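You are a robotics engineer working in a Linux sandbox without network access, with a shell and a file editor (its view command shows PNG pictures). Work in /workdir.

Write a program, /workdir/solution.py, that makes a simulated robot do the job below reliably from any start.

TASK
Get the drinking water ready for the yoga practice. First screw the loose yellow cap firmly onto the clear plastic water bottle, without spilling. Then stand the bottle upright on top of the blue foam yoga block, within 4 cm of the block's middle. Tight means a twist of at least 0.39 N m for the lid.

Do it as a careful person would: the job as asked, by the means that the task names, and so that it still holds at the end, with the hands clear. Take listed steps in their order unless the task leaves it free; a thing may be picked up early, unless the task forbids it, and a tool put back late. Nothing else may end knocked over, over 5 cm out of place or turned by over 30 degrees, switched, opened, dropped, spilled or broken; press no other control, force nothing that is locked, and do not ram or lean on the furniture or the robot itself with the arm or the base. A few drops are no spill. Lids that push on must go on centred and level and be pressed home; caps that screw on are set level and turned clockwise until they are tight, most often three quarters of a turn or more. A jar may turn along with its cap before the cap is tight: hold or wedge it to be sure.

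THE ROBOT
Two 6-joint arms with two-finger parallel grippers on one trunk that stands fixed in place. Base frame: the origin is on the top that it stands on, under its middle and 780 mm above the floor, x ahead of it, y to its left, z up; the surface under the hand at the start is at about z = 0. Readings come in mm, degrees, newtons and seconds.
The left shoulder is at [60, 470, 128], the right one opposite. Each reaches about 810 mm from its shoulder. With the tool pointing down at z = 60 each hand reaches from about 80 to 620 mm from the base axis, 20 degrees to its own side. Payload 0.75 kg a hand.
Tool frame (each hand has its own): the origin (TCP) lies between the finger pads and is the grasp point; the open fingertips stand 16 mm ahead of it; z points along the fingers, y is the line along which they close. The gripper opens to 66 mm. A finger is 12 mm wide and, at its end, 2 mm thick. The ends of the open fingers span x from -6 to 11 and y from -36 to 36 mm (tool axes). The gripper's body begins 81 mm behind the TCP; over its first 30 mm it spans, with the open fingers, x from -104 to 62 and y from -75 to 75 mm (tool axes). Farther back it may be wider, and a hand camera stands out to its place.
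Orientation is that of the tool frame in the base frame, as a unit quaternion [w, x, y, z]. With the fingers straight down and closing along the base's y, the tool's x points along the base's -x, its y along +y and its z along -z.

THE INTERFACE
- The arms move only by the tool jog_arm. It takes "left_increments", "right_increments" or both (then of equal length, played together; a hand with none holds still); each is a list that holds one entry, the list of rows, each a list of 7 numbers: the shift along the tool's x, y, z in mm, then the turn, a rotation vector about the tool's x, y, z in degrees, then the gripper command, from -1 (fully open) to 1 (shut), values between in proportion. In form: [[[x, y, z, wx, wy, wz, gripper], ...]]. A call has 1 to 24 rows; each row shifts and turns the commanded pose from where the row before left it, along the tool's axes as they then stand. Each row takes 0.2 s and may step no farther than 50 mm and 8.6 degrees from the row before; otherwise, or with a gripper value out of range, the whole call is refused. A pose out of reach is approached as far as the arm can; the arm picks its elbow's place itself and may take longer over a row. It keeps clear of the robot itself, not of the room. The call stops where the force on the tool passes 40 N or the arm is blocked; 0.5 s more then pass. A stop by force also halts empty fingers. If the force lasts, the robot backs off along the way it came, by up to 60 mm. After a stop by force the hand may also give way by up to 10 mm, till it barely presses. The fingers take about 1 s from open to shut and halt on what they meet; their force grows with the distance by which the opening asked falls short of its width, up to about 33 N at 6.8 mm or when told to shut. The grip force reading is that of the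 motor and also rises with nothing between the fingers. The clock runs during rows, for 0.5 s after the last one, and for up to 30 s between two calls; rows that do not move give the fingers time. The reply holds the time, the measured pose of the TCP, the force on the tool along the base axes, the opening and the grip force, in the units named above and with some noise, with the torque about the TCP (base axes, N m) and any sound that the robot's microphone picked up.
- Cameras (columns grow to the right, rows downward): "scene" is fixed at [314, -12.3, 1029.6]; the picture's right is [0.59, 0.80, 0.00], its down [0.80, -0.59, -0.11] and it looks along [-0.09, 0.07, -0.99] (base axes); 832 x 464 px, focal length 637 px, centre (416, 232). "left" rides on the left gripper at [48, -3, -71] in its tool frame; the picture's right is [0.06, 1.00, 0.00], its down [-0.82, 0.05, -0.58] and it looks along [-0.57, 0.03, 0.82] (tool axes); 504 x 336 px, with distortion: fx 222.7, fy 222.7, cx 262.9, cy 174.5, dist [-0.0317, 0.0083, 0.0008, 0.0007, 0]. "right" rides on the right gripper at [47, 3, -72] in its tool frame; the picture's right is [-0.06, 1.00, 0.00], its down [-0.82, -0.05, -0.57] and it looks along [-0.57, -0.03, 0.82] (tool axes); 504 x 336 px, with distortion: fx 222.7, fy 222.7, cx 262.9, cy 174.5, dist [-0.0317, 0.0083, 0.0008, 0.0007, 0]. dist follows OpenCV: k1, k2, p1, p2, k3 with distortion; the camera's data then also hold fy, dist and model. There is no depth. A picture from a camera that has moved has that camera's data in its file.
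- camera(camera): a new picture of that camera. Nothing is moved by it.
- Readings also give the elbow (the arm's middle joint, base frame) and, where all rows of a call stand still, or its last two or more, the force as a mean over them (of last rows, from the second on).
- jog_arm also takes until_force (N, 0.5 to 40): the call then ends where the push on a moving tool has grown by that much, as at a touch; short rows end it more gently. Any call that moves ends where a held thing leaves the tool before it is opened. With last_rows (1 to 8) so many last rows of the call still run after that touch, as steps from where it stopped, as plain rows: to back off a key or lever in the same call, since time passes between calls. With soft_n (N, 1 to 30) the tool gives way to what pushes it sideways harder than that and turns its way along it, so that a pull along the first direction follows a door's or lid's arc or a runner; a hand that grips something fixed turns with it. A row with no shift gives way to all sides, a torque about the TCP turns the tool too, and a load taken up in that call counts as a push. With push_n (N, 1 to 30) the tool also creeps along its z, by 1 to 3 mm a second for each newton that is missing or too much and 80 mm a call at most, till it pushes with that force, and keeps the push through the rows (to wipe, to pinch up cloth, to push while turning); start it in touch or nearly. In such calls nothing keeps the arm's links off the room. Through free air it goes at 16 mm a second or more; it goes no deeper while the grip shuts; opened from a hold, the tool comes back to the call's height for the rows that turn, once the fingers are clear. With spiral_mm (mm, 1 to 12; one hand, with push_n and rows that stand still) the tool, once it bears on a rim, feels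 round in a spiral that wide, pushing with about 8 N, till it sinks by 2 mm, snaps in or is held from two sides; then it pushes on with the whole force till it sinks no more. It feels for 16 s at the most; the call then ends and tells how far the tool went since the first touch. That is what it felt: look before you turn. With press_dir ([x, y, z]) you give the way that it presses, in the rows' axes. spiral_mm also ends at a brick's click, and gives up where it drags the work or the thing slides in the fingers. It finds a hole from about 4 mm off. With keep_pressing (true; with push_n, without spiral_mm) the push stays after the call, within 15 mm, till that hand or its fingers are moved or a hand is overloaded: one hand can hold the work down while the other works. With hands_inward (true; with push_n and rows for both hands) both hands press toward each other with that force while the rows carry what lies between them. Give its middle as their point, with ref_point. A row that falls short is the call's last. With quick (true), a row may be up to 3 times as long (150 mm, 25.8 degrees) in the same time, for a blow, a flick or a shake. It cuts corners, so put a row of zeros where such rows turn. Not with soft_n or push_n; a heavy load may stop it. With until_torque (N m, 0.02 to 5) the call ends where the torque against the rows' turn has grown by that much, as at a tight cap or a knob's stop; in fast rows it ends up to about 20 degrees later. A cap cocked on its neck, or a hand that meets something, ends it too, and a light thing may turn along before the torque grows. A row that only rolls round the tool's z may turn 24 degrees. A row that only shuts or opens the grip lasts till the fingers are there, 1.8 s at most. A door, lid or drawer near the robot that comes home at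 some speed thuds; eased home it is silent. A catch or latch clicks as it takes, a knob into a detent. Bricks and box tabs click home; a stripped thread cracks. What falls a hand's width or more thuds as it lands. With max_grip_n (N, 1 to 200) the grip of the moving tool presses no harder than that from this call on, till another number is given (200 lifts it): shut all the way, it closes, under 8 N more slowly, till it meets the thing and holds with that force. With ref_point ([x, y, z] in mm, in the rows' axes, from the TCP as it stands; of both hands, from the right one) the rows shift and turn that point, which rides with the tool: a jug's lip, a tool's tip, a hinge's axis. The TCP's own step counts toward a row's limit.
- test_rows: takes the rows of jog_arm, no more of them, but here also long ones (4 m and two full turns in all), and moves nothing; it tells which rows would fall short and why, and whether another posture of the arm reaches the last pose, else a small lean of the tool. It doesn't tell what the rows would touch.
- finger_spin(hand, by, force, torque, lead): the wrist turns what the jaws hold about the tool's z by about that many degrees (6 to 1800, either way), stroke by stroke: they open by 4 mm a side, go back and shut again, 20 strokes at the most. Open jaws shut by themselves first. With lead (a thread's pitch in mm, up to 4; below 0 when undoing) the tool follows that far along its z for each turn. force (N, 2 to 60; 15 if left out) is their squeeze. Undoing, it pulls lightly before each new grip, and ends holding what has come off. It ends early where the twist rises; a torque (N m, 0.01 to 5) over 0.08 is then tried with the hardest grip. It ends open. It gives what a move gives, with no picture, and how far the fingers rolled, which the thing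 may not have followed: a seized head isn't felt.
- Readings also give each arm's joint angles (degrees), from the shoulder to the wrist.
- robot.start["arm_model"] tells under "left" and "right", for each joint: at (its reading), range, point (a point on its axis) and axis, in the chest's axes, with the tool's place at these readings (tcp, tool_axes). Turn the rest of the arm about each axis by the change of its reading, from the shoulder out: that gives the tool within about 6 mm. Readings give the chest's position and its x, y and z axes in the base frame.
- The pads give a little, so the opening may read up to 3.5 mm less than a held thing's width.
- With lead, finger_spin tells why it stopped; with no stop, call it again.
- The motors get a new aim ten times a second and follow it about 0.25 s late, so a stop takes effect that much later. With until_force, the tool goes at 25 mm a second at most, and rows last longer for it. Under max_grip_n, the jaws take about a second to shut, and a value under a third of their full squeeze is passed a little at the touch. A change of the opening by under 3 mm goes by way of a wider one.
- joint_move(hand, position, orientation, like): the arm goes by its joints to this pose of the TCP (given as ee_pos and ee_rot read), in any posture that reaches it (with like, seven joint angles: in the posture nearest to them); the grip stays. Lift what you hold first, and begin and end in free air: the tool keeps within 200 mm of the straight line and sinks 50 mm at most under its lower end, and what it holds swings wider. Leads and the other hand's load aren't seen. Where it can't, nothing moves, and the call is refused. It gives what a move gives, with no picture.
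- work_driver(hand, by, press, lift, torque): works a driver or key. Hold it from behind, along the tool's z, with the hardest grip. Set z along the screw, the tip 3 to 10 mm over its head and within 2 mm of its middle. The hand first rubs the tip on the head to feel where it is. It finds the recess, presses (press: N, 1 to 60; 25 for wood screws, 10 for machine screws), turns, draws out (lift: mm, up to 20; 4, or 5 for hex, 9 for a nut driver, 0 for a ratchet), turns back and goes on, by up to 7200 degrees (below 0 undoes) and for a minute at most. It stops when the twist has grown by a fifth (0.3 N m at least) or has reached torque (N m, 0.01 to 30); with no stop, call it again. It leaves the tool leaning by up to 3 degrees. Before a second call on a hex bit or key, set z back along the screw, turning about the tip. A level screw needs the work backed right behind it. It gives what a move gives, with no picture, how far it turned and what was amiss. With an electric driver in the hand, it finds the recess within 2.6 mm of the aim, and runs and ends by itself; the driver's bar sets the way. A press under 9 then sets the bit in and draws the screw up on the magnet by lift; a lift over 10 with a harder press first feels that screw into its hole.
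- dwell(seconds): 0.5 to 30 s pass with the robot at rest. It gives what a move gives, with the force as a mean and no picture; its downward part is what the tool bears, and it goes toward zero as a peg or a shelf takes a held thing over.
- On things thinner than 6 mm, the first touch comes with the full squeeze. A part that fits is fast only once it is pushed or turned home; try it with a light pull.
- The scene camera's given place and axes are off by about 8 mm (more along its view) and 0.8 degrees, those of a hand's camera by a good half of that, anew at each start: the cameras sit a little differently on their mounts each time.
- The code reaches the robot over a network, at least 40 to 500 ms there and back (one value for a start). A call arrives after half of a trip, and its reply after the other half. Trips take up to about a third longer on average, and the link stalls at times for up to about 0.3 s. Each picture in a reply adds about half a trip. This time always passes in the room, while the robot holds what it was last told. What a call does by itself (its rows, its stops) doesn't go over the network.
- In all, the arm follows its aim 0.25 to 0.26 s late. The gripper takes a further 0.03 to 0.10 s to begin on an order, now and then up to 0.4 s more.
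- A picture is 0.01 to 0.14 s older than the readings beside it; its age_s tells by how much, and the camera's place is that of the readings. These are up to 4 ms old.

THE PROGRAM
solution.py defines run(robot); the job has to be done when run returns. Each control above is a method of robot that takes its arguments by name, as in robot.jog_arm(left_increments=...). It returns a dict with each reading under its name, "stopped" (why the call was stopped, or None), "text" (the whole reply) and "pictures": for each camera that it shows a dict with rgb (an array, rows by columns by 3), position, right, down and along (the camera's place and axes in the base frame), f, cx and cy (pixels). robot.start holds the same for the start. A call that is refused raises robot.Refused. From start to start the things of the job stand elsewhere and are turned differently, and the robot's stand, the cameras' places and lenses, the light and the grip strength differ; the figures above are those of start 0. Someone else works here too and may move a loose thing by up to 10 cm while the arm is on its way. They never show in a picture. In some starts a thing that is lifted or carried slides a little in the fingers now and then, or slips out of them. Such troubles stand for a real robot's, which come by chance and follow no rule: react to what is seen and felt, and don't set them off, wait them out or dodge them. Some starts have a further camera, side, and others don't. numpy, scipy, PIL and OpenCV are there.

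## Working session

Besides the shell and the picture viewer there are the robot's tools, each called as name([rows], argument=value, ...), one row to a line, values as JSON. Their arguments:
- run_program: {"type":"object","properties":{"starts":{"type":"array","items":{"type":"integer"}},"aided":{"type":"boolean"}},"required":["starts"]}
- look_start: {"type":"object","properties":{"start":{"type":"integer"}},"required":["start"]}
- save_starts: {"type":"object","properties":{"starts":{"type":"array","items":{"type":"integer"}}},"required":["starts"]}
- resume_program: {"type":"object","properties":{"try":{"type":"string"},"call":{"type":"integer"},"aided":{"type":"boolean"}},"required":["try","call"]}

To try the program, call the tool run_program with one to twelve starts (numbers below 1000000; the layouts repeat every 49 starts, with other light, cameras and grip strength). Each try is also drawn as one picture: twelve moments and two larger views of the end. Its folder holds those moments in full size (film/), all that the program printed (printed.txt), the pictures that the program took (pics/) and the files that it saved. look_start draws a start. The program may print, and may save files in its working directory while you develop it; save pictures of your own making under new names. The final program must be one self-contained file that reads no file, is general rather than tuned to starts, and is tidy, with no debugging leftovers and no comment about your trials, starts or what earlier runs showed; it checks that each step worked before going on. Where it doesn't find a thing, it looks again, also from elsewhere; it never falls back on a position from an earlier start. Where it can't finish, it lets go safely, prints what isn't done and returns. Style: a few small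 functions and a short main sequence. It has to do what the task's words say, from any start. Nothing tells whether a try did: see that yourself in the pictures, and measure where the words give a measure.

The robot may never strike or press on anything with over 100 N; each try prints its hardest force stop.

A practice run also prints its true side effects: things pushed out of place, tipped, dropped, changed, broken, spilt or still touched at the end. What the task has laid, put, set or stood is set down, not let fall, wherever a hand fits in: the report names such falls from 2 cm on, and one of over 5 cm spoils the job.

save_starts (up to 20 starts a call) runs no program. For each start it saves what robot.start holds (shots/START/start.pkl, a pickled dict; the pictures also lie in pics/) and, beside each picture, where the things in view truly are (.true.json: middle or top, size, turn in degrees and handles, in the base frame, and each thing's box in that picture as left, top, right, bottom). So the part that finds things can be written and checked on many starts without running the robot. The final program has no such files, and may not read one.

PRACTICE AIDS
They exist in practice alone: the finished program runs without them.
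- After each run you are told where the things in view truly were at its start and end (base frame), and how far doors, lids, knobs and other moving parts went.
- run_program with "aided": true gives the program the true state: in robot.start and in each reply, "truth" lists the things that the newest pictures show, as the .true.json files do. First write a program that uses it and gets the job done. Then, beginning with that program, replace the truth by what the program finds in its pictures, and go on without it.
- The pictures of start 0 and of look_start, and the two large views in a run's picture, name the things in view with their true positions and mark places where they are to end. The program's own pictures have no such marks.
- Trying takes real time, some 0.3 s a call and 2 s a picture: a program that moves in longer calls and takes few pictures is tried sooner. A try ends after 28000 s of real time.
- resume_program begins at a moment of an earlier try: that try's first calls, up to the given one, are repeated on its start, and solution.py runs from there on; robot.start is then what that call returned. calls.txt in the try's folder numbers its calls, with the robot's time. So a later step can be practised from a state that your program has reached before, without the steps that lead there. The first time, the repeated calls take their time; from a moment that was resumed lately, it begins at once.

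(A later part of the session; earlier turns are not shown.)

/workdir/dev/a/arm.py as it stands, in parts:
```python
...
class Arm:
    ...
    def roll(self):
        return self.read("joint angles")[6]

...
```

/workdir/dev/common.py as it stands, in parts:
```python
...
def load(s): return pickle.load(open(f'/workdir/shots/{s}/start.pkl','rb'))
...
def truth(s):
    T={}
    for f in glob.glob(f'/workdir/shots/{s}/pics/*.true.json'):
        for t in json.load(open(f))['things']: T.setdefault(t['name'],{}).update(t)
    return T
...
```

```bash
cd /workdir/dev; cat a/vis.py
```

```text
def project(pic, points):
    """Pixel places of points given in the base frame."""
    c = (points - pic["position"]) @ np.transpose([pic["right"], pic["down"], pic["along"]])
    xy = c[..., :2] / np.maximum(c[..., 2:], 1)
    r2 = np.minimum((xy ** 2).sum(-1, keepdims=True), 4)
    k1, k2 = pic.get("dist", [0, 0])[:2]
    return xy * (1 + k1 * r2 + k2 * r2 ** 2) * [pic["f"], pic.get("fy", pic["f"])] + [pic["cx"], pic["cy"]]


def sample(pic, image, points):
    """Values of an image at points given in the base frame; NaN outside it."""
    u, v = np.moveaxis(project(pic, points), -1, 0)
    return map_coordinates(image, [v, u], order=1, cval=np.nan)


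def lattice(spread, step):
    """Points of a regular grid round the origin."""
    ticks = [np.arange(-(s // d), s // d + 1) * d for s, d in zip(spread, np.broadcast_to(step, len(spread)))]
    return np.stack(np.meshgrid(*ticks), -1).reshape(-1, len(spread))


def channels(pic):
    return cv2.split(cv2.GaussianBlur(pic["rgb"].astype(np.float32), (0, 0), 0.6))


def yellowness(pic):
    red, green, blue = channels(pic)
    yellow = np.minimum.reduce([green, 0.85 * red, 2.7 * green - red]) - blue
    return np.clip((yellow / (green + 25) - 0.05) / 0.65, 0, 1)


def greyness(pic):
    """High on the clear bottle, low on wood, NaN on dark and on blue things."""
    red, green, blue = channels(pic)
    return np.where((red > 45) & (blue < 1.05 * red), 1 - 2 * yellowness(pic), np.nan)


def blueness(pic):
    """1 on the block, -1 on the table, 0 on the dark arms."""
    red, green, blue = channels(pic)
    return np.clip(12 * (blue - red) / (green + 25) + 0.3, -1, 1) * np.clip((np.maximum(red, blue) - 35) / 20, 0, 1)


Round = namedtuple("Round", "colour z radius half_height arc edge filling")
RING = Round(yellowness, 201, 15.5, 2.5, 100, 0.8, (2, 0))
RING_EDGE = RING._replace(arc=50, filling=(1, 1))
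CAP = Round(yellowness, 6.5, 15.5, 5.5, 173, 0.8, (0, 1))
HELD_CAP = CAP._replace(filling=(1, 1))
HEAD = Round(yellowness, 213.5, 15.5, 2.5, 100, 0.8, (0.7, 1.5))
BODY = Round(greyness, 75, 31, 66, 173, 3, (1, 1))


def outline_fit(pic, image, shape, places):
    """How well, from 0 to 1, an upright cylinder's outline shows at each place (x, y, z, sideways lean)."""
    centre, lean = places[:, None, :3], np.radians(places[:, None, 3:])
    view = pic["position"] - centre
    near, above = unit(view * [1, 1, 0]), np.sign(view[..., 2:])
    up = UP * np.cos(lean) + np.cross(UP, near) * np.sin(lean)
    angles = np.radians(np.linspace(-shape.arc, shape.arc, 25))[:, None]
    radial = near * np.cos(angles) + np.cross(up, near) * np.sin(angles)
    facing = np.clip(((radial * view).sum(-1, keepdims=True) - shape.radius) / 10, -1, 1)
    edge = centre + shape.radius * radial - shape.half_height * facing * above * up
    gap = np.maximum(shape.edge, length(view)[..., None] / pic["f"])
    outward = gap * above * unit(np.cross(np.cross(up, radial), view))
    contrast = np.nan_to_num(sample(pic, image, edge - outward) - sample(pic, image, edge + outward))
    middle = np.nan_to_num(sample(pic, image, centre + 0.3 * shape.radius * radial[:, ::4])).mean(1)
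    return np.clip(contrast / 0.3, -1, 1).mean(1) * np.minimum(1, np.interp(middle, (0, 1), shape.filling))


def refine(pic, image, shape, place, upright):
    """Improves a fit in ever finer steps; of equally good outlines it takes the outermost."""
    for size in (3, 2, 2, 1, 1, 0.6, 0.4, 0.2):
        view = place[:3] - pic["position"]
        across = 0.6 * unit(np.cross(UP, view))
        axes = np.eye(4)[:2] if upright else np.c_[[across, np.cross(across, unit(view)), view / 40, 0 * UP], [0, 0, 0, 1.5]]
        places = place + size * lattice([2] * len(axes), 1) @ axes
        places = places[abs(places[:, 3]) < 10]
        scores = outline_fit(pic, image, shape, places)
        index = (scores / length(places[:, :3] - pic["position"])).argmax()
        place = places[index]
    return scores[index], place[:3], place[3]


def find_round(pic, shape, guess, spread, height=0):
    """Best fit of a round thing within spread (sideways) and height of a guess: score, centre and lean."""
    image = shape.colour(pic)
    view = guess - pic["position"]
    step = shape.radius / 6
    stride = np.clip(step * length(view) / (abs(view[2]) + 1), step, length(view) / 20)
    points = guess + lattice((spread, spread, height), (stride, step, step)) @ turned([0, 0, bearing(view)]).T
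    points = points[length(points[:, :2]) > TRUNK]
    reach = 2 * int(20 * pic["f"] / length(view)) + 1
    points = points[sample(pic, cv2.dilate(np.nan_to_num(image), np.ones((reach, reach))), points) > 0.5]
    if len(points) == 0:
        return 0, guess, 0
    places = np.vstack([np.c_[points, np.full(len(points), lean)] for lean in ((-6, 0, 6) if height else (0,))])
    scores = np.concatenate([outline_fit(pic, image, shape, part) for part in np.array_split(places, len(places) // 4000 + 1)])
    seeds = places[np.argsort(-scores / length(places[:, :3] - pic["position"]) ** 0.4)[:6]]
    fits = [refine(pic, image, shape, seed, height == 0) for seed in seeds]
    return max(fits, key=lambda fit: fit[0] / length(fit[1] - pic["position"]) ** 0.4)


def find_block(pic, guess, spread):
    """Best fit of the block's footprint near a guess: the share of it that is seen, and its middle."""
    cells = guess + lattice([spread + 140] * 2, 4)
    image, n = blueness(pic), int(len(cells) ** 0.5)
    foot, top = (np.nan_to_num(sample(pic, image, np.c_[cells, np.full(n * n, z)])) for z in (2, BLOCK_Z - 2))
    footprint, best = np.minimum(foot, top).reshape(n, n), (0, guess)
    for yaw in range(0, 180, 5):
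        sides = lattice([140, 140], 4) @ np.transpose([toward(yaw), toward(yaw + 90)])
        kernel = (np.abs(sides) < [114, 75]).all(1).reshape(71, 71)
        scores = cv2.filter2D(footprint, -1, kernel / kernel.sum(), borderType=cv2.BORDER_CONSTANT).ravel()
        if scores.max() > best[0]:
            best = scores.max(), cells[scores > scores.max() - 0.01].mean(0)
    return best


def mount_offset(pic, pos, rot, width):
    """Where a hand camera truly sits against its given place, in tool axes, from the open fingertips."""
    points, normals = [], []
    for s in (1, -1):
        y = s * width / 2
        for a, b, normal, n in (((-1, y, 16), (-6.4, y, -14), (-0.7, -0.7 * s, 0), 12),
                                ((8.6, y + 2.15 * s, 16), (14.6, y + 15 * s, -14), (0.7, 0, 0.7), 12),
                                ((-1, y, 16), (8.6, y, 16), (0, -s, 0), 6)):
            points += [np.add(a, np.subtract(b, a) * part) for part in np.linspace(0.12, 0.88, n)]
            normals += [normal] * n
    dark = np.log(np.clip(pic["rgb"].max(2).astype(np.float32), 25, 120))
    best = np.zeros(3)
    for spread, step, gap in ((14, 2, 2), (3, 1, 1), (1, 0.33, 0.6), (0.4, 0.1, 0.6)):
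        offsets = best + lattice([spread] * 3, step)
        image = cv2.GaussianBlur(dark, (0, 0), max(gap, 0.8))
        outside, inside = (sample(pic, image, pos + (points + side * np.array(normals) - offsets[:, None]) @ rot.T)
                           for side in (gap, -gap))
        fingers = np.clip(np.nan_to_num(outside - inside), -1, 1).reshape(len(offsets), 2, -1).mean(2)
        best = offsets[(fingers.min(1) + 0.5 * fingers.mean(1)).argmax()]
    return best
```

```bash
cd /workdir/dev; cat a/seq.py
```

```text
def swing_level(left):
    """Takes the left hand aside by its joints, as rows would flip the wrist on the way."""
    quat = np.roll(Rotation.from_matrix(tool(0, 0)).as_quat(), 1)
    left.readings.update(left.robot.joint_move(hand="left", position=left.out(0, 400, 380).tolist(),
                                               orientation=quat.tolist(), like=[0, -20, 0, 110, 0, 0, 0]))


def park(left):
    """Lifts the open left hand clear of the bottle and takes it aside."""
    heading, reach = left.heading(left.pos), length(left.pos[:2] - left.shoulder)
    for place in (left.out(heading, min(reach, 660), 380), left.out(0, 400, 380)):
        left.move(place, level(place), within=15)


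def lookout(right, heading=52):
    """Draws the right hand back to where it overlooks the table and hides little of it."""
    right.move(right.out(heading, 260, 380), tool(heading, 75), within=15, pace=45)


def fixed_views(robot):
    return (robot.camera(camera=name)["pictures"][name] for name in ("scene", "side") if name in robot.start["pictures"])


def views(right):
    """Pictures from the fixed cameras, again and again with the right arm elsewhere, and last from that hand."""
    yield from fixed_views(right.robot)
    for heading in (10, 75):
        lookout(right, heading)
        yield from fixed_views(right.robot)
    for heading in (75, 52, 30, 10):
        lookout(right, heading)
        yield right.look()


def survey(right, name, shape, least, near=WORK_AREA, spread=320):
    """Rough place of a thing on the table."""
    for pic in views(right):
        if shape is None:
            score, place = find_block(pic, BLOCK_AREA, 280)
        else:
            score, place, _ = find_round(pic, shape, np.r_[near, shape.z], spread)
        note('survey', name, score, place)
        if score > least:
            return place[:2]
    raise Failed(f"the {name} was not found")


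def face_neck(left, mark, neck, back, spread, within):
    """Lines the open left hand up with the neck, a given way before it, by a yellow mark on it: ring or cap."""
    above = (mark.z - NECK_Z) * UP
    for _ in range(4):
        axes, before = level(neck), neck
        left.move(neck - back * axes[:, 2], axes, within=within / 2, pace=10 + back / 5)
        score, centre, lean = find_round(left.look(), mark, neck + above, spread, min(spread, 35))
        note('ring' if mark is RING else 'head', back, score, centre - above, 'lean', lean, 'rel', (centre - above - left.pos) @ axes)
        if score < 0.6:
            raise Failed("the left hand does not see the bottle's neck")
        neck = centre - above
        if back > 0 and mark is RING:
            left.lean[0] -= lean / 3
        if length((neck - before) @ axes * [0.5, 1, 0.5]) < within:
            break
    return neck


def reach_neck(left, mark, neck):
    """Brings the open left fingers round the neck from afar."""
    for back, spread, within in ((150, 130, 20), (70, 110, 6), (35, 25, 4), (0, 15, 3)):
        neck = face_neck(left, mark, neck, back, spread, within)
    return neck


def mark_height(left, mark):
    """Height of the held bottle's yellow mark above the left TCP."""
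    pic, heights = left.look(), np.arange(-30, 25, 0.5)
    places = np.c_[left.pos + np.outer(heights, UP), 0 * heights]
    scores = outline_fit(pic, yellowness(pic), mark._replace(arc=50), places)
    note('height', heights[scores.argmax()], scores.max(), left.pos, left.read('width'), left.read('contact_force')[2])
    return heights[scores.argmax()]


def grip_neck(left):
    if not 18 < left.grip(0) < 34:
        raise Failed("the left fingers missed the neck")


def carry(left, mark, goal):
    """Takes the held bottle to a place in short stages, upward first. False where it slips on the way."""
    held, stage = mark_height(left, mark), 4
    for _ in range(60):
        ahead = goal - left.pos
        if length(ahead) < 5:
            return True
        stage = 4 if ahead[2] > 5 else min(20, stage + 3)
        ahead[:2] *= 0 if ahead[2] > 5 else min(1, stage / length(ahead[:2]))
        ahead[2] = np.clip(ahead[2], -10, 10)
        left.shift(ahead, left.turn_to(level(left.pos + ahead)), pace=7)
        if not left.holding or mark_height(left, mark) < held - 8:
            return False
    return False


def set_down(left):
    """Lowers the bottle, if it is still held, till it stands, and lets go."""
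    if left.holding:
        left.descend(np.r_[left.pos[:2], NECK_Z - 50], level(left.pos))
    if left.opening == 0:
        left.released = left.pos[:2]
        left.look(); note('down', left.pos, left.read('contact_force')[2])
    left.grip(OPEN)


def way_to_spot(bottle, cap, block):
    """Shortest way for the bottle to a spot that both hands reach well and that leaves room round the cap."""
    spots = bottle + lattice([280, 280], 5)
    path = bottle + np.linspace(0.2, 1, 5)[:, None, None] * (spots - bottle)
    reach = np.maximum(0, [length(spots - SHOULDER["right"]) - 440, length(spots - SHOULDER["left"]) - 710]).sum(0)
    crowding = np.maximum(0, [140 - length(spots - cap), 190 - length(spots - CAP_REST), 190 - length(spots),
                              75 - length(path - cap).min(0),
                              175 - length(path - block).min(0)]).sum(0)
    return spots[(length(spots - bottle) + 10 * reach + 20 * crowding).argmin()] - bottle


def bring_bottle(left, right, cap, block):
    """Carries the open bottle to a good spot, just clear of the table. Ends with open fingers round its neck."""
    neck = reach_neck(left, RING, np.r_[survey(right, "bottle", BODY, 0.5), NECK_Z])
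    for _ in range(6):
        bottle = survey(right, "bottle", BODY, 0.4, neck[:2], 65)
        way = way_to_spot(bottle, cap, block)
        note('spot', way)
        if length(way) < 20:
            return neck, bottle
        grip_neck(left)
        carry(left, RING, left.pos + np.r_[way, 14])
        set_down(left)
        neck = face_neck(left, RING, np.r_[left.pos[:2], neck[2]], 35, 30, 4)
        neck = face_neck(left, RING, neck, 0, 15, 3)
    raise Failed("the bottle keeps slipping")


def steady(left, neck):
    """Holds the bottle down by its shoulder, clear of the right hand."""
    left.descend(neck - 40 * UP, level(neck))
    if not 38 < left.grip(0) < 62:
        raise Failed("the left fingers missed the bottle")
    left.shift(-12 * UP)
    note('steady', left.pos, left.read('width'), left.read('contact_force'))


def see(right, name, shape, place, spread):
    score, place, _ = find_round(right.look(), shape, place, spread)
    note(name, score, place, right.pos)
    if score < 0.4:
        raise Failed(f"the right hand does not see the {name}")
    return place


def down(right, place, roll):
    """Axes for the right hand pointing down at a place, with its last joint at roll."""
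    return tool(right.heading(place) - roll, 90)


def touch_down(right):
    """Presses lightly downward till the hand sinks no more."""
    for _ in range(5):
        height = right.pos[2]
        right.jog([STILL] * 8, push_n=3)
        if right.pos[2] > height - 0.7:
            return


def check_cap(right):
    if not 28.4 < right.read("width") < 34:
        raise Failed("the cap is not well in the fingers")


def pick_cap(right, bottle, cap):
    """Finds the cap from two heights, which also gives the hand's tilt, and grips it from above."""
    cap = np.r_[cap, CAP.z]
    roll = np.clip((right.heading(cap) - bearing(cap[:2] - bottle) + 180) % 360 - 180, -140, 140)
    axes = down(right, cap, roll)
    right.move(cap + 270 * UP, down(right, cap, 0), within=15)
    right.roll_to(roll)
    right.move(cap + 165 * UP, axes, within=3)
    high = see(right, "cap", CAP, cap, 130)
    if length(high[:2] - bottle) < 105:
        raise Failed("the cap lies too near the bottle")
    if length(high - cap) > 25:
        right.move(high + 165 * UP, axes, within=3)
        high = see(right, "cap", CAP, high, 25)
    right.move(high + 55 * UP, axes, within=3)
    cap = see(right, "cap", CAP, high, 18)
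    slope = np.degrees((high - cap) / 110) @ turned([0, 0, right.heading(cap)])
    right.lean += [-slope[1], slope[0], 0]
    note('lean', right.lean)
    right.grip(50)
    right.descend(cap - PAD_MIDDLE * axes[:, 0] + 34 * UP, axes)
    cap = see(right, "cap", CAP, cap, 12)
    right.descend(cap - PAD_MIDDLE * axes[:, 0] + 18 * UP, axes)
    touch_down(right)
    note('touch', right.pos, right.read('contact_force'))
    right.grip(0)
    right.move(np.r_[cap[:2], 40], axes, within=8, pace=10)
    note('capgrip', right.pos, right.read('width'))
    check_cap(right)


def lay_cap_aside(right):
    """Lays the held cap on the table, out of the left hand's way."""
    axes = down(right, CAP_REST, right.roll)
    for z in (right.pos[2], 40):
        right.move(np.r_[CAP_REST, z], axes, within=10, pace=15)
    right.descend(np.r_[CAP_REST, 21], axes)
    right.look(); note('laid', right.pos)


def cap_and_ring(right, ring):
    """Places of the held cap and of the ring under it; where the cap hides the ring, the ring's last place."""
    pic = right.look()
    cap = find_round(pic, HELD_CAP, right.pos - 9.5 * UP, 12)[1]
    outline = project(pic, cap + np.c_[16.5 * toward(np.arange(0, 360, 15)).T, np.full(24, -6)])
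    pic["rgb"] = cv2.fillConvexPoly(pic["rgb"].copy(), outline.round().astype(np.int32), (0, 0, 0))
    score, seen, _ = find_round(pic, RING_EDGE, ring, 10)
    note('pair', score, (cap - right.pos) @ right.rot, (cap - seen) @ right.rot)
    return cap, seen if score > 0.75 else ring


def hover_cap(right, bottle):
    """Brings the held cap, slanted, just over the neck and a little short of its middle. Gives the ring's place."""
    right.roll_to(-150)
    right.move(np.r_[right.pos[:2], 290], down(right, right.pos, -150), within=15)
    check_cap(right)
    flat = down(right, bottle, -150)
    axes, ring = flat @ turned([0, SLANT, 0]), np.r_[bottle, RING.z]
    right.move(ring - 25 * flat[:, 0] + 80 * UP, axes, within=4, pace=20)
    ring = see(right, "neck", RING, ring, 60)
    right.move(ring - 9 * flat[:, 0] + 65 * UP, axes, within=2, pace=10)
    for above in (55, 42):
        cap, ring = cap_and_ring(right, ring)
        right.descend(ring + (right.pos - cap) * [1, 1, 0] - 6 * flat[:, 0] + above * UP, axes)
    check_cap(right)
    return ring


def seat_cap(right, ring):
    """Slides the cap along the rim, steered by the camera, till its low edge hooks the neck; then levels it."""
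    touch_down(right)
    rim, first = right.pos[2], np.r_[ring[:2], right.pos[2] - 28]
    ring = first
    for _ in range(16):
        cap, ring = cap_and_ring(right, ring)
        ahead, aside, _ = (ring - cap) * [1, 1, 0] @ right.rot
        note('slide', SLANT, np.r_[ahead, aside], right.pos[2] - rim, right.read('contact_force'))
        if right.pos[2] < rim - 3.5 or ahead < -6 or length(ring - first) > 10:
            break
        right.jog([[0.7 if abs(aside) < 2 else 0, np.clip(aside / 4, -0.5, 0.5), 0, 0, 0, 0]] * 4, push_n=3)
    right.jog([[-0.5, 0, 0, 0, -SLANT / 6, 0]] * 6 + [STILL] * 4, push_n=3, ref_point=[0, 0, 12])
    right.look(); note('seated', right.pos, right.read('width'), SLANT, right.pos[2] - rim, right.read('contact_force'))
    if right.pos[2] > rim - 4.2:
        raise Failed("the cap does not go onto the neck")


def screw_cap(left, right):
    """Turns the cap till both wrists feel it tight, taking a new grip where the wrist runs out."""
    height, start, twists = right.pos[2], right.roll, [0]
    right.jog([[0, 0, 0, 0, 0, 7]] * 24, until_torque=0.25, push_n=5)
    while max(twists) < 0.6 and sum(twist > 0.3 for twist in twists) < 9 and len(twists) < 50:
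        turn = right.roll - start
        if turn < 200 and (twists[-1] > 0.35 or right.pos[2] > height + 1 - min(turn, 170) / 100):
            right.roll_to(start - 15)
            raise Failed("the cap does not take the thread")
        if right.roll > 160:
            right.grip(46)
            right.roll_to(40)
            right.grip(0)
            start -= 120
        right.jog([[0, 0, 0, 0, 0, 3 if twists[-1] > 0.15 else 8]])
        twists.append((right.read("moment")[2] - left.read("moment")[2]) / 2)
        if twists[-1] > 0.5: right.look()
        note('turn', right.roll - start, right.pos, right.read('moment')[2], left.read('moment')[2], right.read('width'), left.read('width'))
    right.grip(50)
    if max(twists) < 0.45:
        raise Failed("the cap does not get tight")


def free_right(left, right):
    """Draws the right hand back; a cap that it still holds goes on the table, unless it is fast on the bottle."""
    if right.holding and right.pos[2] > NECK_Z and right.jog([[0, 0, -4, 0, 0, 0]] * 16):
        right.grip(50)
    if right.holding:
        lay_cap_aside(right)
    right.grip(50)
    right.move(np.r_[right.pos[:2], 300], right.tilt @ right.rot, within=15, pace=15)
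    right.grip(OPEN)
    right.roll_to(0)
    lookout(right)


def free_left(left, right):
    set_down(left)
    park(left)


def close_bottle(left, right):
    bottle, cap = survey(right, "bottle", BODY, 0.55), survey(right, "cap", CAP, 0.7)
    block = survey(right, "block", None, 0.45)
    if length(cap - CAP_REST) > 40:
        if length(way_to_spot(bottle, cap, block)) > 20:
            _, bottle = bring_bottle(left, right, cap, block)
            park(left)
        pick_cap(right, bottle, cap)
        free_right(left, right)
    neck, bottle = bring_bottle(left, right, CAP_REST, block)
    steady(left, neck)
    pick_cap(right, bottle, CAP_REST)
    seat_cap(right, hover_cap(right, bottle))
    screw_cap(left, right)


def see_both(pics, near, bases):
    """The capped bottle's foot and the way from there to the block's middle, both from one picture, or None.

    bases are the heights that the foot may have: the first if it is over the block, else the last.
    """
    for pic in pics:
        share, block = find_block(pic, BLOCK_AREA, 280)
        for base in bases:
            score, cap, _ = find_round(pic, CAP, np.r_[near, TOP_Z + base], 170)
            note('way', score, cap, share, block)
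            if share > 0.1 and score > 0.55 and (base == bases[-1] or length(cap[:2] - block) < 95):
                return np.r_[cap[:2], base], block - cap[:2]


def see_standing(left, right):
    seen = see_both(views(right), left.released, [BLOCK_Z, 0])
    if not seen:
        raise Failed("the bottle and the block were not seen together")
    return seen


def lift_onto_block(left, way, base):
    """Carries the held bottle low up to the block, then up and over its middle."""
    goal = left.pos + np.r_[way, BLOCK_Z + 20 - base]
    stops = [left.pos + np.r_[way * (1 - 190 / length(way)), 14]] if length(way) > 200 else [left.pos]
    for stop in stops + [np.r_[stops[0][:2], goal[2]]]:
        if not carry(left, HEAD, stop):
            raise Failed("the bottle slid in the fingers")
    for _ in range(6):
        if carry(left, HEAD, goal):
            seen = see_both(fixed_views(left.robot), left.pos[:2], [BLOCK_Z + 20])
            note('over', left.pos, seen)
            if not seen or length(seen[1]) < 35:
                return
            goal[:2] = left.pos[:2] + seen[1]
        elif left.holding:
            goal[2] += 10
        else:
            raise Failed("the bottle slipped out of the fingers")


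def stand_on_block(left, right):
    bottle, way = see_standing(left, right)
    reach_neck(left, HEAD, bottle + NECK_Z * UP)
    grip_neck(left)
    bottle, way = see_both(fixed_views(left.robot), left.pos[:2], [bottle[2]]) or (bottle, way)
    note('go', way)
    lift_onto_block(left, way, bottle[2])
    free_left(left, right)
    _, way = see_standing(left, right)
    note('end', way)
    if length(way) > 28:
        raise Failed("the bottle does not stand in the block's middle")


def worked(step, left, right):
    try:
        step(left, right)
        return True
    except (Failed, left.robot.Refused) as error:
        print(f"{step.__name__}: {error}"); note('FAILED', str(error))
        return False


def attempt(step, left, right):
    """Runs a step and frees both hands; where it fails, begins it anew."""
    for _ in range(TRIES):
        done = worked(step, left, right)
        for free in (free_right, free_left):
            any(worked(free, left, right) for _ in range(3))
        if done:
            return True
    return False


def run(robot):
    global LEFT
    readings = dict(robot.start)
    left, right = Arm(robot, "left", readings), Arm(robot, "right", readings)
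    LEFT = left
    lookout(right)
    swing_level(left)
    if not attempt(close_bottle, left, right):
        print("Not done: the cap is not on tight, and the bottle is not on the block.")
    elif not attempt(stand_on_block, left, right):
        print("Not done: the closed bottle does not stand in the middle of the block.")
```

```bash
cd /workdir/dev; cat common.py | head -60; cat summ.py; ls /workdir/shots | tr '\n' ' '; python3 - <<'E'
import json,glob,numpy as np
for s in range(40):
    fs=glob.glob(f'/workdir/shots/{s}/**/*scene*.true.json',recursive=True)
    if not fs: continue
    d=json.load(open(fs[0])); d=d if isinstance(d,list) else d.get('things',d)
    T={t['name']:np.array(t['centre'][:2]) for t in d}
    b,c,k=T.get('water bottle'),T.get('lid'),T.get('foam yoga block')
    L=lambda p:int(np.hypot(*(p-[60,470]))); R=lambda p:int(np.hypot(*(p-[60,-470])))
    if b is None or c is None: print(s,'missing',list(T)); continue
    print(s,b.astype(int),'L',L(b),'R',R(b),'cap',c.astype(int),'d',int(np.hypot(*(b-c))),'blk',k.astype(int),'L',L(k),'d',int(np.hypot(*(b-k))))
E
```

```text
import pickle, json, glob, numpy as np, cv2
from scipy.spatial.transform import Rotation as Rot
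def load(s): return pickle.load(open(f'/workdir/shots/{s}/start.pkl','rb'))
def things(s,cam):
    return {t['name']:t for t in json.load(open(f'/workdir/shots/{s}/pics/000_{cam}.true.json'))['things']}
def truth(s):
    T={}
    for f in glob.glob(f'/workdir/shots/{s}/pics/*.true.json'):
        for t in json.load(open(f))['things']: T.setdefault(t['name'],{}).update(t)
    return T
def pic(run,name):
    p=json.load(open(f'{run}/pics/{name}.json')); p['rgb']=cv2.imread(f'{run}/pics/{name}.png')[:,:,::-1].copy()
    for k in ['position','right','down','along']: p[k]=np.array(p[k],float)
    return p
def axes(p): return np.array([p['right'],p['down'],p['along']],float).T
def proj(p,X,R=None,t=None):
    R=axes(p) if R is None else R; t=p['position'] if t is None else t
    c=(np.asarray(X,float)-t)@R
    x,y=c[...,0]/c[...,2],c[...,1]/c[...,2]
    k1,k2,p1,p2,k3=p.get('dist',[0]*5)
    r2=x*x+y*y; g=1+k1*r2+k2*r2*r2+k3*r2**3
    return np.stack([p['cx']+p['f']*(x*g+2*p1*x*y+p2*(r2+2*x*x)),p['cy']+p.get('fy',p['f'])*(y*g+p1*(r2+2*y*y)+2*p2*x*y)],-1)
def log(run): return pickle.load(open(glob.glob(f'/workdir/runs/{run}*')[0]+'/log.pkl','rb'))
def dec(p): return dict(p,rgb=cv2.imdecode(p['rgb'],1))
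def grid(ims,cols,scale=1,out='/workdir/dev/m.png',size=(504,336)):
    W,H=int(size[0]*scale),int(size[1]*scale); o=[]
    for im,tag in ims:
        if im.ndim==2: im=np.repeat(np.clip(im,0,255).astype(np.uint8)[...,None],3,2)
        k=min(W/im.shape[1],H/im.shape[0]); im=cv2.resize(im[:,:,::-1],None,fx=k,fy=k,interpolation=cv2.INTER_AREA if k<1 else cv2.INTER_CUBIC)
        c=np.zeros((H,W,3),np.uint8); c[:im.shape[0],:im.shape[1]]=im[:H,:W]; cv2.putText(c,str(tag),(3,H-6),0,0.5,(0,255,0),1); o.append(c)
    while len(o)%cols: o.append(np.zeros_like(o[0]))
    cv2.imwrite(out,np.vstack([np.hstack(o[i:i+cols]) for i in range(0,len(o),cols)]))
import sys,glob,pickle,numpy as np
np.set_printoptions(precision=0,suppress=True,linewidth=250)
for path in sorted([r for i in sys.argv[1].split(',') for r in glob.glob(f'/workdir/runs/{i}_*')],key=lambda r:int(r.split('start')[1])):
    L=pickle.load(open(path+'/log.pkl','rb')); N=[(t,a,e) for e in L for t,a in e.get('notes',[])]
    g=lambda tag:[(a,e) for t,a,e in N if t==tag]
    mn=lambda tag,i:'%.2f'%min([a[i] for a,e in g(tag)]) if g(tag) else '-'
    T=L[-1]['truth']; o=path.split('/')[-1]
    if 'water bottle' in T and 'foam yoga block' in T:
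        B,K,C=(np.array(T[k]['centre']) for k in('water bottle','foam yoga block','lid'))
        o+=' off %.0f z %.0f cap %.0f'%(np.linalg.norm((B-K)[:2]),B[2],C[2]-B[2])
        tilts=[e['truth']['water bottle']['tilt'] for e in L if 'water bottle' in e['truth']]; o+=' maxtilt %d'%max(tilts)
    tw=[(a[2]-a[3])/2 for a,e in g('turn')]
    if tw: o+=' twist %.2f@%.0f free %.2f n%d'%(max(tw),g('turn')[-1][0][0],tw[0],sum(t>0.3 for t in tw))
    o+=f" | ring {mn('ring',1)} head {mn('head',1)} cap {mn('cap',0)} neck {mn('neck',0)} ht {mn('height',1)} views {len(g('survey'))},{len(g('way'))}"
    if g('pair'): o+=' held %.0f slides %d'%(g('pair')[-1][0][1][0],len(g('slide')))
    sl=[(e['n'],h[0]) for e in L for h in('left','right') if h+'_increments' in e['kw'] and e['kw'][h+'_increments'][0][-1][6]==1 and e['read'][h+'_finger_force']<10]
    if sl: o+=f' SLIP{sl}'
    if g('end'): o+=' end %s'%g('end')[-1][0][0]
    print(o,len(L),[ (e['n'],a[0][:40]) for a,e in g('FAILED')] or '')
0 1 10 11 12 13 14 15 16 17 18 19 2 20 21 22 23 24 25 26 27 28 29 3 30 31 32 33 34 35 36 37 38 39 4 5 6 7 8 9 0 [303 -24] L 550 R 507 cap [ 280 -150] d 128 blk [409 196] L 443 d 244
1 [319   6] L 531 R 541 cap [ 280 -200] d 209 blk [175 215] L 279 d 253
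2 [307 -80] L 602 R 461 cap [ 230 -150] d 104 blk [249 262] L 281 d 346
3 [224  -5] L 502 R 493 cap [ 280 -200] d 202 blk [270 208] L 335 d 217
4 [228   7] L 492 R 505 cap [ 230 -200] d 207 blk [173 187] L 304 d 188
5 [398  22] L 561 R 596 cap [ 280 -150] d 208 blk [345 334] L 315 d 316
6 [326   3] L 537 R 542 cap [ 280 -200] d 208 blk [243 270] L 271 d 279
7 [282 -18] L 536 R 503 cap [ 280 -150] d 132 blk [334 179] L 399 d 203
8 [269  -6] L 519 R 508 cap [ 280 -150] d 144 blk [177 223] L 273 d 246
9 missing ['water bottle', 'foam yoga block', 'flaxseed eye pillow', 'cork yoga block']
10 [433  32] L 575 R 625 cap [ 280 -150] d 237 blk [224 148] L 361 d 239
11 [374 -52] L 609 R 522 cap [ 280 -200] d 175 blk [191  95] L 397 d 234
12 [297 -26] L 549 R 503 cap [ 230 -200] d 186 blk [270 184] L 354 d 211
13 [411 -73] L 646 R 529 cap [ 230 -200] d 221 blk [159 230] L 259 d 394
14 [233 -32] L 530 R 470 cap [ 230 -200] d 168 blk [280 215] L 336 d 251
15 [353 -55] L 601 R 508 cap [ 280 -200] d 162 blk [255 156] L 369 d 232
16 [303 -22] L 548 R 509 cap [ 230 -200] d 192 blk [147 199] L 284 d 270
17 [ 386 -212] L 755 R 415 cap [ 280 -200] d 106 blk [447 173] L 487 d 389
18 [425 -65] L 647 R 545 cap [ 230 -200] d 237 blk [369 162] L 436 d 233
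19 [ 270 -116] L 622 R 411 cap [ 280 -200] d 84 blk [273 192] L 350 d 308
20 [ 163 -142] L 620 R 343 cap [ 230 -250] d 127 blk [359 126] L 455 d 332
21 [187 -36] L 521 R 452 cap [ 230 -200] d 169 blk [346 141] L 435 d 237
22 [169 -74] L 554 R 410 cap [ 230 -150] d 97 blk [285  98] L 434 d 207
23 [329 -76] L 608 R 477 cap [ 280 -250] d 180 blk [409 149] L 474 d 238
24 [333 -91] L 623 R 467 cap [ 230 -150] d 118 blk [316 230] L 350 d 321
25 [453 -96] L 689 R 542 cap [ 280 -150] d 181 blk [248 232] L 303 d 386
26 [387  -8] L 579 R 566 cap [ 280 -200] d 219 blk [306 198] L 366 d 221
27 [416 -19] L 604 R 574 cap [ 280 -200] d 226 blk [191 260] L 247 d 358
28 [339  -1] L 547 R 545 cap [ 280 -200] d 207 blk [172 232] L 263 d 286
29 [469  17] L 610 R 635 cap [ 280 -150] d 252 blk [232 261] L 270 d 340
30 [381 -30] L 594 R 544 cap [ 280 -150] d 156 blk [397 184] L 442 d 214
31 [444 -63] L 656 R 559 cap [ 280 -200] d 213 blk [254 169] L 358 d 299
32 [ 409 -106] L 673 R 504 cap [ 280 -200] d 159 blk [217 171] L 337 d 337
33 [380  23] L 549 R 587 cap [ 230 -150] d 228 blk [111 199] L 275 d 321
34 [354 -75] L 619 R 492 cap [ 280 -150] d 105 blk [236 215] L 309 d 313
35 [190 -90] L 574 R 401 cap [ 230 -200] d 117 blk [378 153] L 449 d 307
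36 [356 -84] L 628 R 486 cap [ 230 -200] d 171 blk [110 205] L 269 d 379
37 [477 -52] L 668 R 590 cap [ 280 -200] d 246 blk [199 251] L 259 d 411
38 [ 369 -266] L 798 R 370 cap [ 280 -250] d 90 blk [345  32] L 522 d 298
39 [ 356 -103] L 644 R 471 cap [ 280 -250] d 165 blk [440 130] L 509 d 247
```

```bash
cd /workdir/dev; cat > t20.py <<'E'
import numpy as np
from common import truth
def ik(p,z,yaw,back):
    d=np.array([np.cos(np.radians(yaw)),np.sin(np.radians(yaw))])
    w=p-(200+back)*d-[60,470]; r=np.hypot(*w); b=np.arctan2(w[1],w[0]); h=z-128; D=np.hypot(r,h)
    a=np.arctan2(h,r)+np.arccos((306**2+D*D-300**2)/(2*306*D))
    e=np.array([306*np.cos(a),306*np.sin(a)]); f=np.array([r,h])-e; f/=np.hypot(*f)
    f3=np.r_[f[0]*np.cos(b),f[0]*np.sin(b),f[1]]
    return 60+e[0]*np.cos(b),470+e[0]*np.sin(b),np.degrees(np.arccos(f3[:2]@d)),np.degrees(b),r
for name,dev in(('now',lambda L:np.clip((400-L)/3,0,50)),('new',lambda L:np.clip((470-L)/4,0,48))):
  print(name)
  rows=[]
  for s in range(40):
    k=np.array(truth(s)['foam yoga block']['centre'][:2]); a=k-[60,470]; L=np.hypot(*a); yaw=np.degrees(np.arctan2(a[1],a[0]))-dev(L)
    rows.append((L,s,[tuple(int(v) for v in ik(k,274,yaw,b)) for b in(0,np.clip(L-370,70,150))]))
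  for r in sorted(rows)[::3]: print(int(r[0]),*r[1:])
E
python3 t20.py; grep -h "over\|end\|go \|down" runs 2>/dev/null; grep -h " over\| end\| go \| down" /workdir/runs/025_start{16,22}/notes.txt | cut -c1-250
```

```text
now
247 27 [(-3, 476, 100, -5, 193), (25, 462, 115, 12, 219)]
263 28 [(-7, 488, 94, -15, 188), (10, 466, 110, 4, 206)]
271 6 [(-14, 470, 90, 0, 184), (4, 449, 108, 20, 198)]
279 1 [(-14, 497, 86, -20, 180), (-10, 468, 104, 1, 188)]
303 25 [(-28, 490, 73, -13, 171), (-39, 450, 94, 10, 162)]
315 5 [(-33, 455, 65, 8, 168), (-39, 405, 87, 33, 148)]
337 32 [(-16, 528, 52, -37, 166), (-81, 505, 70, -13, 128)]
354 12 [(-14, 524, 42, -35, 169), (-92, 516, 55, -17, 117)]
366 26 [(-10, 519, 37, -35, 174), (-93, 528, 43, -20, 114)]
397 11 [(39, 526, 30, -69, 197), (7, 606, 24, -68, 127)]
435 21 [(48, 483, 32, -48, 235), (-3, 543, 28, -48, 165)]
443 0 [(52, 476, 32, -38, 243), (-12, 526, 29, -38, 170)]
474 23 [(74, 456, 32, -42, 274), (-7, 532, 29, -42, 170)]
522 38 [(95, 415, 30, -56, 322), (11, 544, 29, -56, 172)]
new
247 27 [(-11, 476, 99, -5, 187), (16, 459, 114, 13, 211)]
263 28 [(1, 486, 96, -15, 196), (21, 468, 111, 2, 216)]
271 6 [(5, 470, 94, 0, 202), (26, 459, 110, 18, 220)]
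279 1 [(13, 487, 92, -20, 206), (27, 471, 108, -1, 221)]
303 25 [(7, 480, 83, -10, 203), (10, 462, 100, 8, 206)]
315 5 [(6, 458, 78, 12, 202), (10, 438, 95, 32, 198)]
337 32 [(12, 497, 69, -29, 202), (-13, 482, 86, -9, 184)]
354 12 [(12, 492, 62, -25, 203), (-24, 478, 78, -5, 175)]
366 26 [(13, 489, 57, -22, 206), (-31, 476, 72, -4, 170)]
397 11 [(37, 501, 45, -53, 216), (-16, 533, 54, -39, 164)]
435 21 [(49, 479, 35, -41, 239), (-11, 521, 36, -35, 173)]
443 0 [(53, 474, 34, -32, 246), (-16, 510, 33, -27, 174)]
474 23 [(74, 456, 32, -42, 274), (-7, 532, 29, -42, 170)]
522 38 [(95, 415, 30, -56, 322), (11, 544, 29, -56, 172)]
33 down [304.5 -22.3 217.7] 9.90 | B [305 -29 107] 2/91 C [ 230 -200    7] 0/-90
86 down [188.3 -60.6 197.1] 10.60 | B [188 -61 107] 1/77 C [ 230 -200    7] 0/-90
242 down [189.5 -62.4 153. ] 14.90 | B [190 -63 107] 0/76 C [190 -63 210] 0/-87
259 go [-46.9 265.5] | B [191 -63 107] 0/76 C [191 -63 210] 0/-87 K [147 199  38] 0/110
335 over [144.6 202.5 288.3] (array([143.9, 210.9,  96. ]), array([7.1, 3.1])) | B [144 213 202] 6/40 C [140 203 306] 6/-123 K [147 199  38] 0/110
342 down [144.3 202.4 270.1] 24.20 | B [145 212 184] 6/40 C [140 202 287] 6/-123
346 end [ -2.7 -17.9] | B [150 223 183] 0/40 C [150 223 286] 0/-123 K [147 199  38] 0/110
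61 down [  79.8 -178.2  195.8] 8.30 | B [  90 -179  107] 2/25 C [ 230 -150    7] 0/-90
217 down [  80.8 -182.1  151.5] 12.00 | B [  91 -182  107] 0/25 C [  91 -182  210] 0/-99
236 go [188.4 279.2] | B [  91 -182  107] 0/25 C [  91 -182  210] 0/-99 K [285  98  38] 0/-162
328 over [268.6  97.7 286.4] (array([260.8,  96.9,  96. ]), array([ 7.2, -0.9])) | B [272 111 198] 6/56 C [275 100 301] 6/-67 K [285  98  38] 0/-162
336 down [267.3  97.5 272.2] 13.40 | B [273 111 184] 6/56 C [274 100 287] 6/-67
341 end [ 10.1 -24.1] | B [272 123 183] 0/56 C [272 123 286] 0/-67 K [285  98  38] 0/-162
```

```bash
cd /workdir/dev; cat > t21.py <<'E'
import sys,glob,pickle,numpy as np
from scipy.spatial.transform import Rotation as R
np.set_printoptions(precision=0,suppress=True,linewidth=250)
for path in sorted([r for i in sys.argv[1].split(',') for r in glob.glob(f'/workdir/runs/{i}_*')]):
    try: L=pickle.load(open(path+'/log.pkl','rb'))
    except: continue
    N=[(t,a,e) for e in L for t,a in e.get('notes',[])]
    for i,(t,a,e) in enumerate(N):
        if t!='over': continue
        end=[x for x in N[i:] if x[0]=='end']; go=[x for x in N[:i] if x[0]=='go']
        if not end: continue
        rot=R.from_quat(np.roll(e['read']['left_ee_rot'],-1)).as_matrix(); A=np.array([rot[:2,2],rot[:2,1]])
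        c=lambda e,k:np.array(e['truth'][k]['centre'])
        tl=np.degrees((c(e,'lid')-c(e,'water bottle'))[:2]/103)
        E=end[0][2]
        print(path.split('/')[-1].ljust(12),'L',int(np.hypot(*(e['read']['left_ee_pos'][:2]-np.array([60,470])))),'tilt',A@tl,'cap-blk air',A@(c(e,'lid')-c(e,'foam yoga block'))[:2],'final',A@(c(E,'water bottle')-c(E,'foam yoga block'))[:2],'z',int(c(e,'water bottle')[2]-183),'q',np.array(e['read']['left_joint angles'])[[4,5,6]], 'w',e['read']['left_width'])
E
python3 t21.py 021,022,023,024,025
```

```text
021_start4   L 306 tilt [-4. -1.] cap-blk air [ 9. -2.] final [24.  3.] z 18 q [-77. -70.  62.] w 26.4
021_start6   L 261 tilt [-3. -0.] cap-blk air [-1. -3.] final [11. -3.] z 20 q [-94. -95.  62.] w 25.8
021_start7   L 405 tilt [-1.  2.] cap-blk air [11.  6.] final [-4. -3.] z 13 q [ -1. -29.   3.] w 25.7
021_start7   L 391 tilt [-0.  1.] cap-blk air [-4. -0.] final [-3. -4.] z 12 q [-11. -28.  11.] w 25.8
021_start8   L 273 tilt [-4. -2.] cap-blk air [-2. -3.] final [11.  4.] z 15 q [-88. -90.  62.] w 24.6
022_start12  L 351 tilt [-2.  0.] cap-blk air [-1.  3.] final [5. 4.] z 15 q [-56. -45.  49.] w 28.7
022_start5   L 322 tilt [ 2. -2.] cap-blk air [ 4. -6.] final [-8. 13.] z 7 q [-71. -62.  58.] w 24.4
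022_start5   L 323 tilt [ 2. -1.] cap-blk air [-0.  7.] final [-8. 14.] z 7 q [-71. -61.  58.] w 24.4
022_start9   L 385 tilt [-1.  1.] cap-blk air [-0.  2.] final [1. 3.] z 18 q [-22. -25.  14.] w 24.7
024_start10  L 363 tilt [-2. -0.] cap-blk air [ 0. -3.] final [ 4. -4.] z 15 q [-47. -38.  40.] w 25.0
024_start11  L 398 tilt [ 1. -1.] cap-blk air [ 4. -1.] final [1. 3.] z 13 q [ -4. -24.   1.] w 24.9
024_start12  L 355 tilt [-1. -1.] cap-blk air [ 3. -2.] final [4. 0.] z 14 q [-53. -42.  46.] w 27.2
024_start13  L 270 tilt [-3. -3.] cap-blk air [17. -4.] final [13. 14.] z 28 q [-90. -90.  60.] w 26.3
024_start13  L 265 tilt [-3. -3.] cap-blk air [3. 0.] final [13. 14.] z 28 q [-92. -93.  60.] w 26.3
024_start14  L 322 tilt [-4. -1.] cap-blk air [-7. -9.] final [ 27. -16.] z 28 q [-75. -59.  61.] w 26.0
024_start14  L 340 tilt [-2. -1.] cap-blk air [ 19. -21.] final [ 27. -17.] z 24 q [-69. -49.  57.] w 26.0
024_start14  L 330 tilt [-1. -1.] cap-blk air [ 1. -7.] final [ 6. -2.] z 19 q [-72. -55.  58.] w 26.4
024_start5   L 321 tilt [-1. -1.] cap-blk air [ 2. -5.] final [ 5. 10.] z 7 q [-72. -63.  58.] w 25.0
024_start5   L 324 tilt [-1. -0.] cap-blk air [-0.  8.] final [ 6. 10.] z 6 q [-71. -61.  58.] w 25.0
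025_start15  L 370 tilt [-2. -0.] cap-blk air [-1. -2.] final [ 7. -1.] z 22 q [-37. -33.  38.] w 24.5
025_start16  L 280 tilt [6. 0.] cap-blk air [-1. -8.] final [-23.  -6.] z 19 q [-89. -85.  63.] w 23.9
025_start18  L 428 tilt [-1. -0.] cap-blk air [-1.  4.] final [-0.  4.] z 16 q [  1. -27.  -5.] w 25.0
025_start19  L 349 tilt [-2.  1.] cap-blk air [ 1. -3.] final [ 4. -7.] z 22 q [-62. -43.  49.] w 24.6
025_start20  L 444 tilt [ 8. -1.] cap-blk air [-4. -5.] final [-30. -10.] z 17 q [  0. -27.   1.] w 23.4
025_start20  L 445 tilt [ 1. -0.] cap-blk air [0. 0.] final [-5.  0.] z 16 q [ -1. -26.   2.] w 26.1
025_start21  L 449 tilt [-1. -0.] cap-blk air [ 9. -8.] final [13. -8.] z 19 q [ -0. -31.   0.] w 23.6
025_start22  L 426 tilt [ 6. -2.] cap-blk air [-7. -8.] final [-28.   1.] z 15 q [  1. -29.  -7.] w 24.4
```

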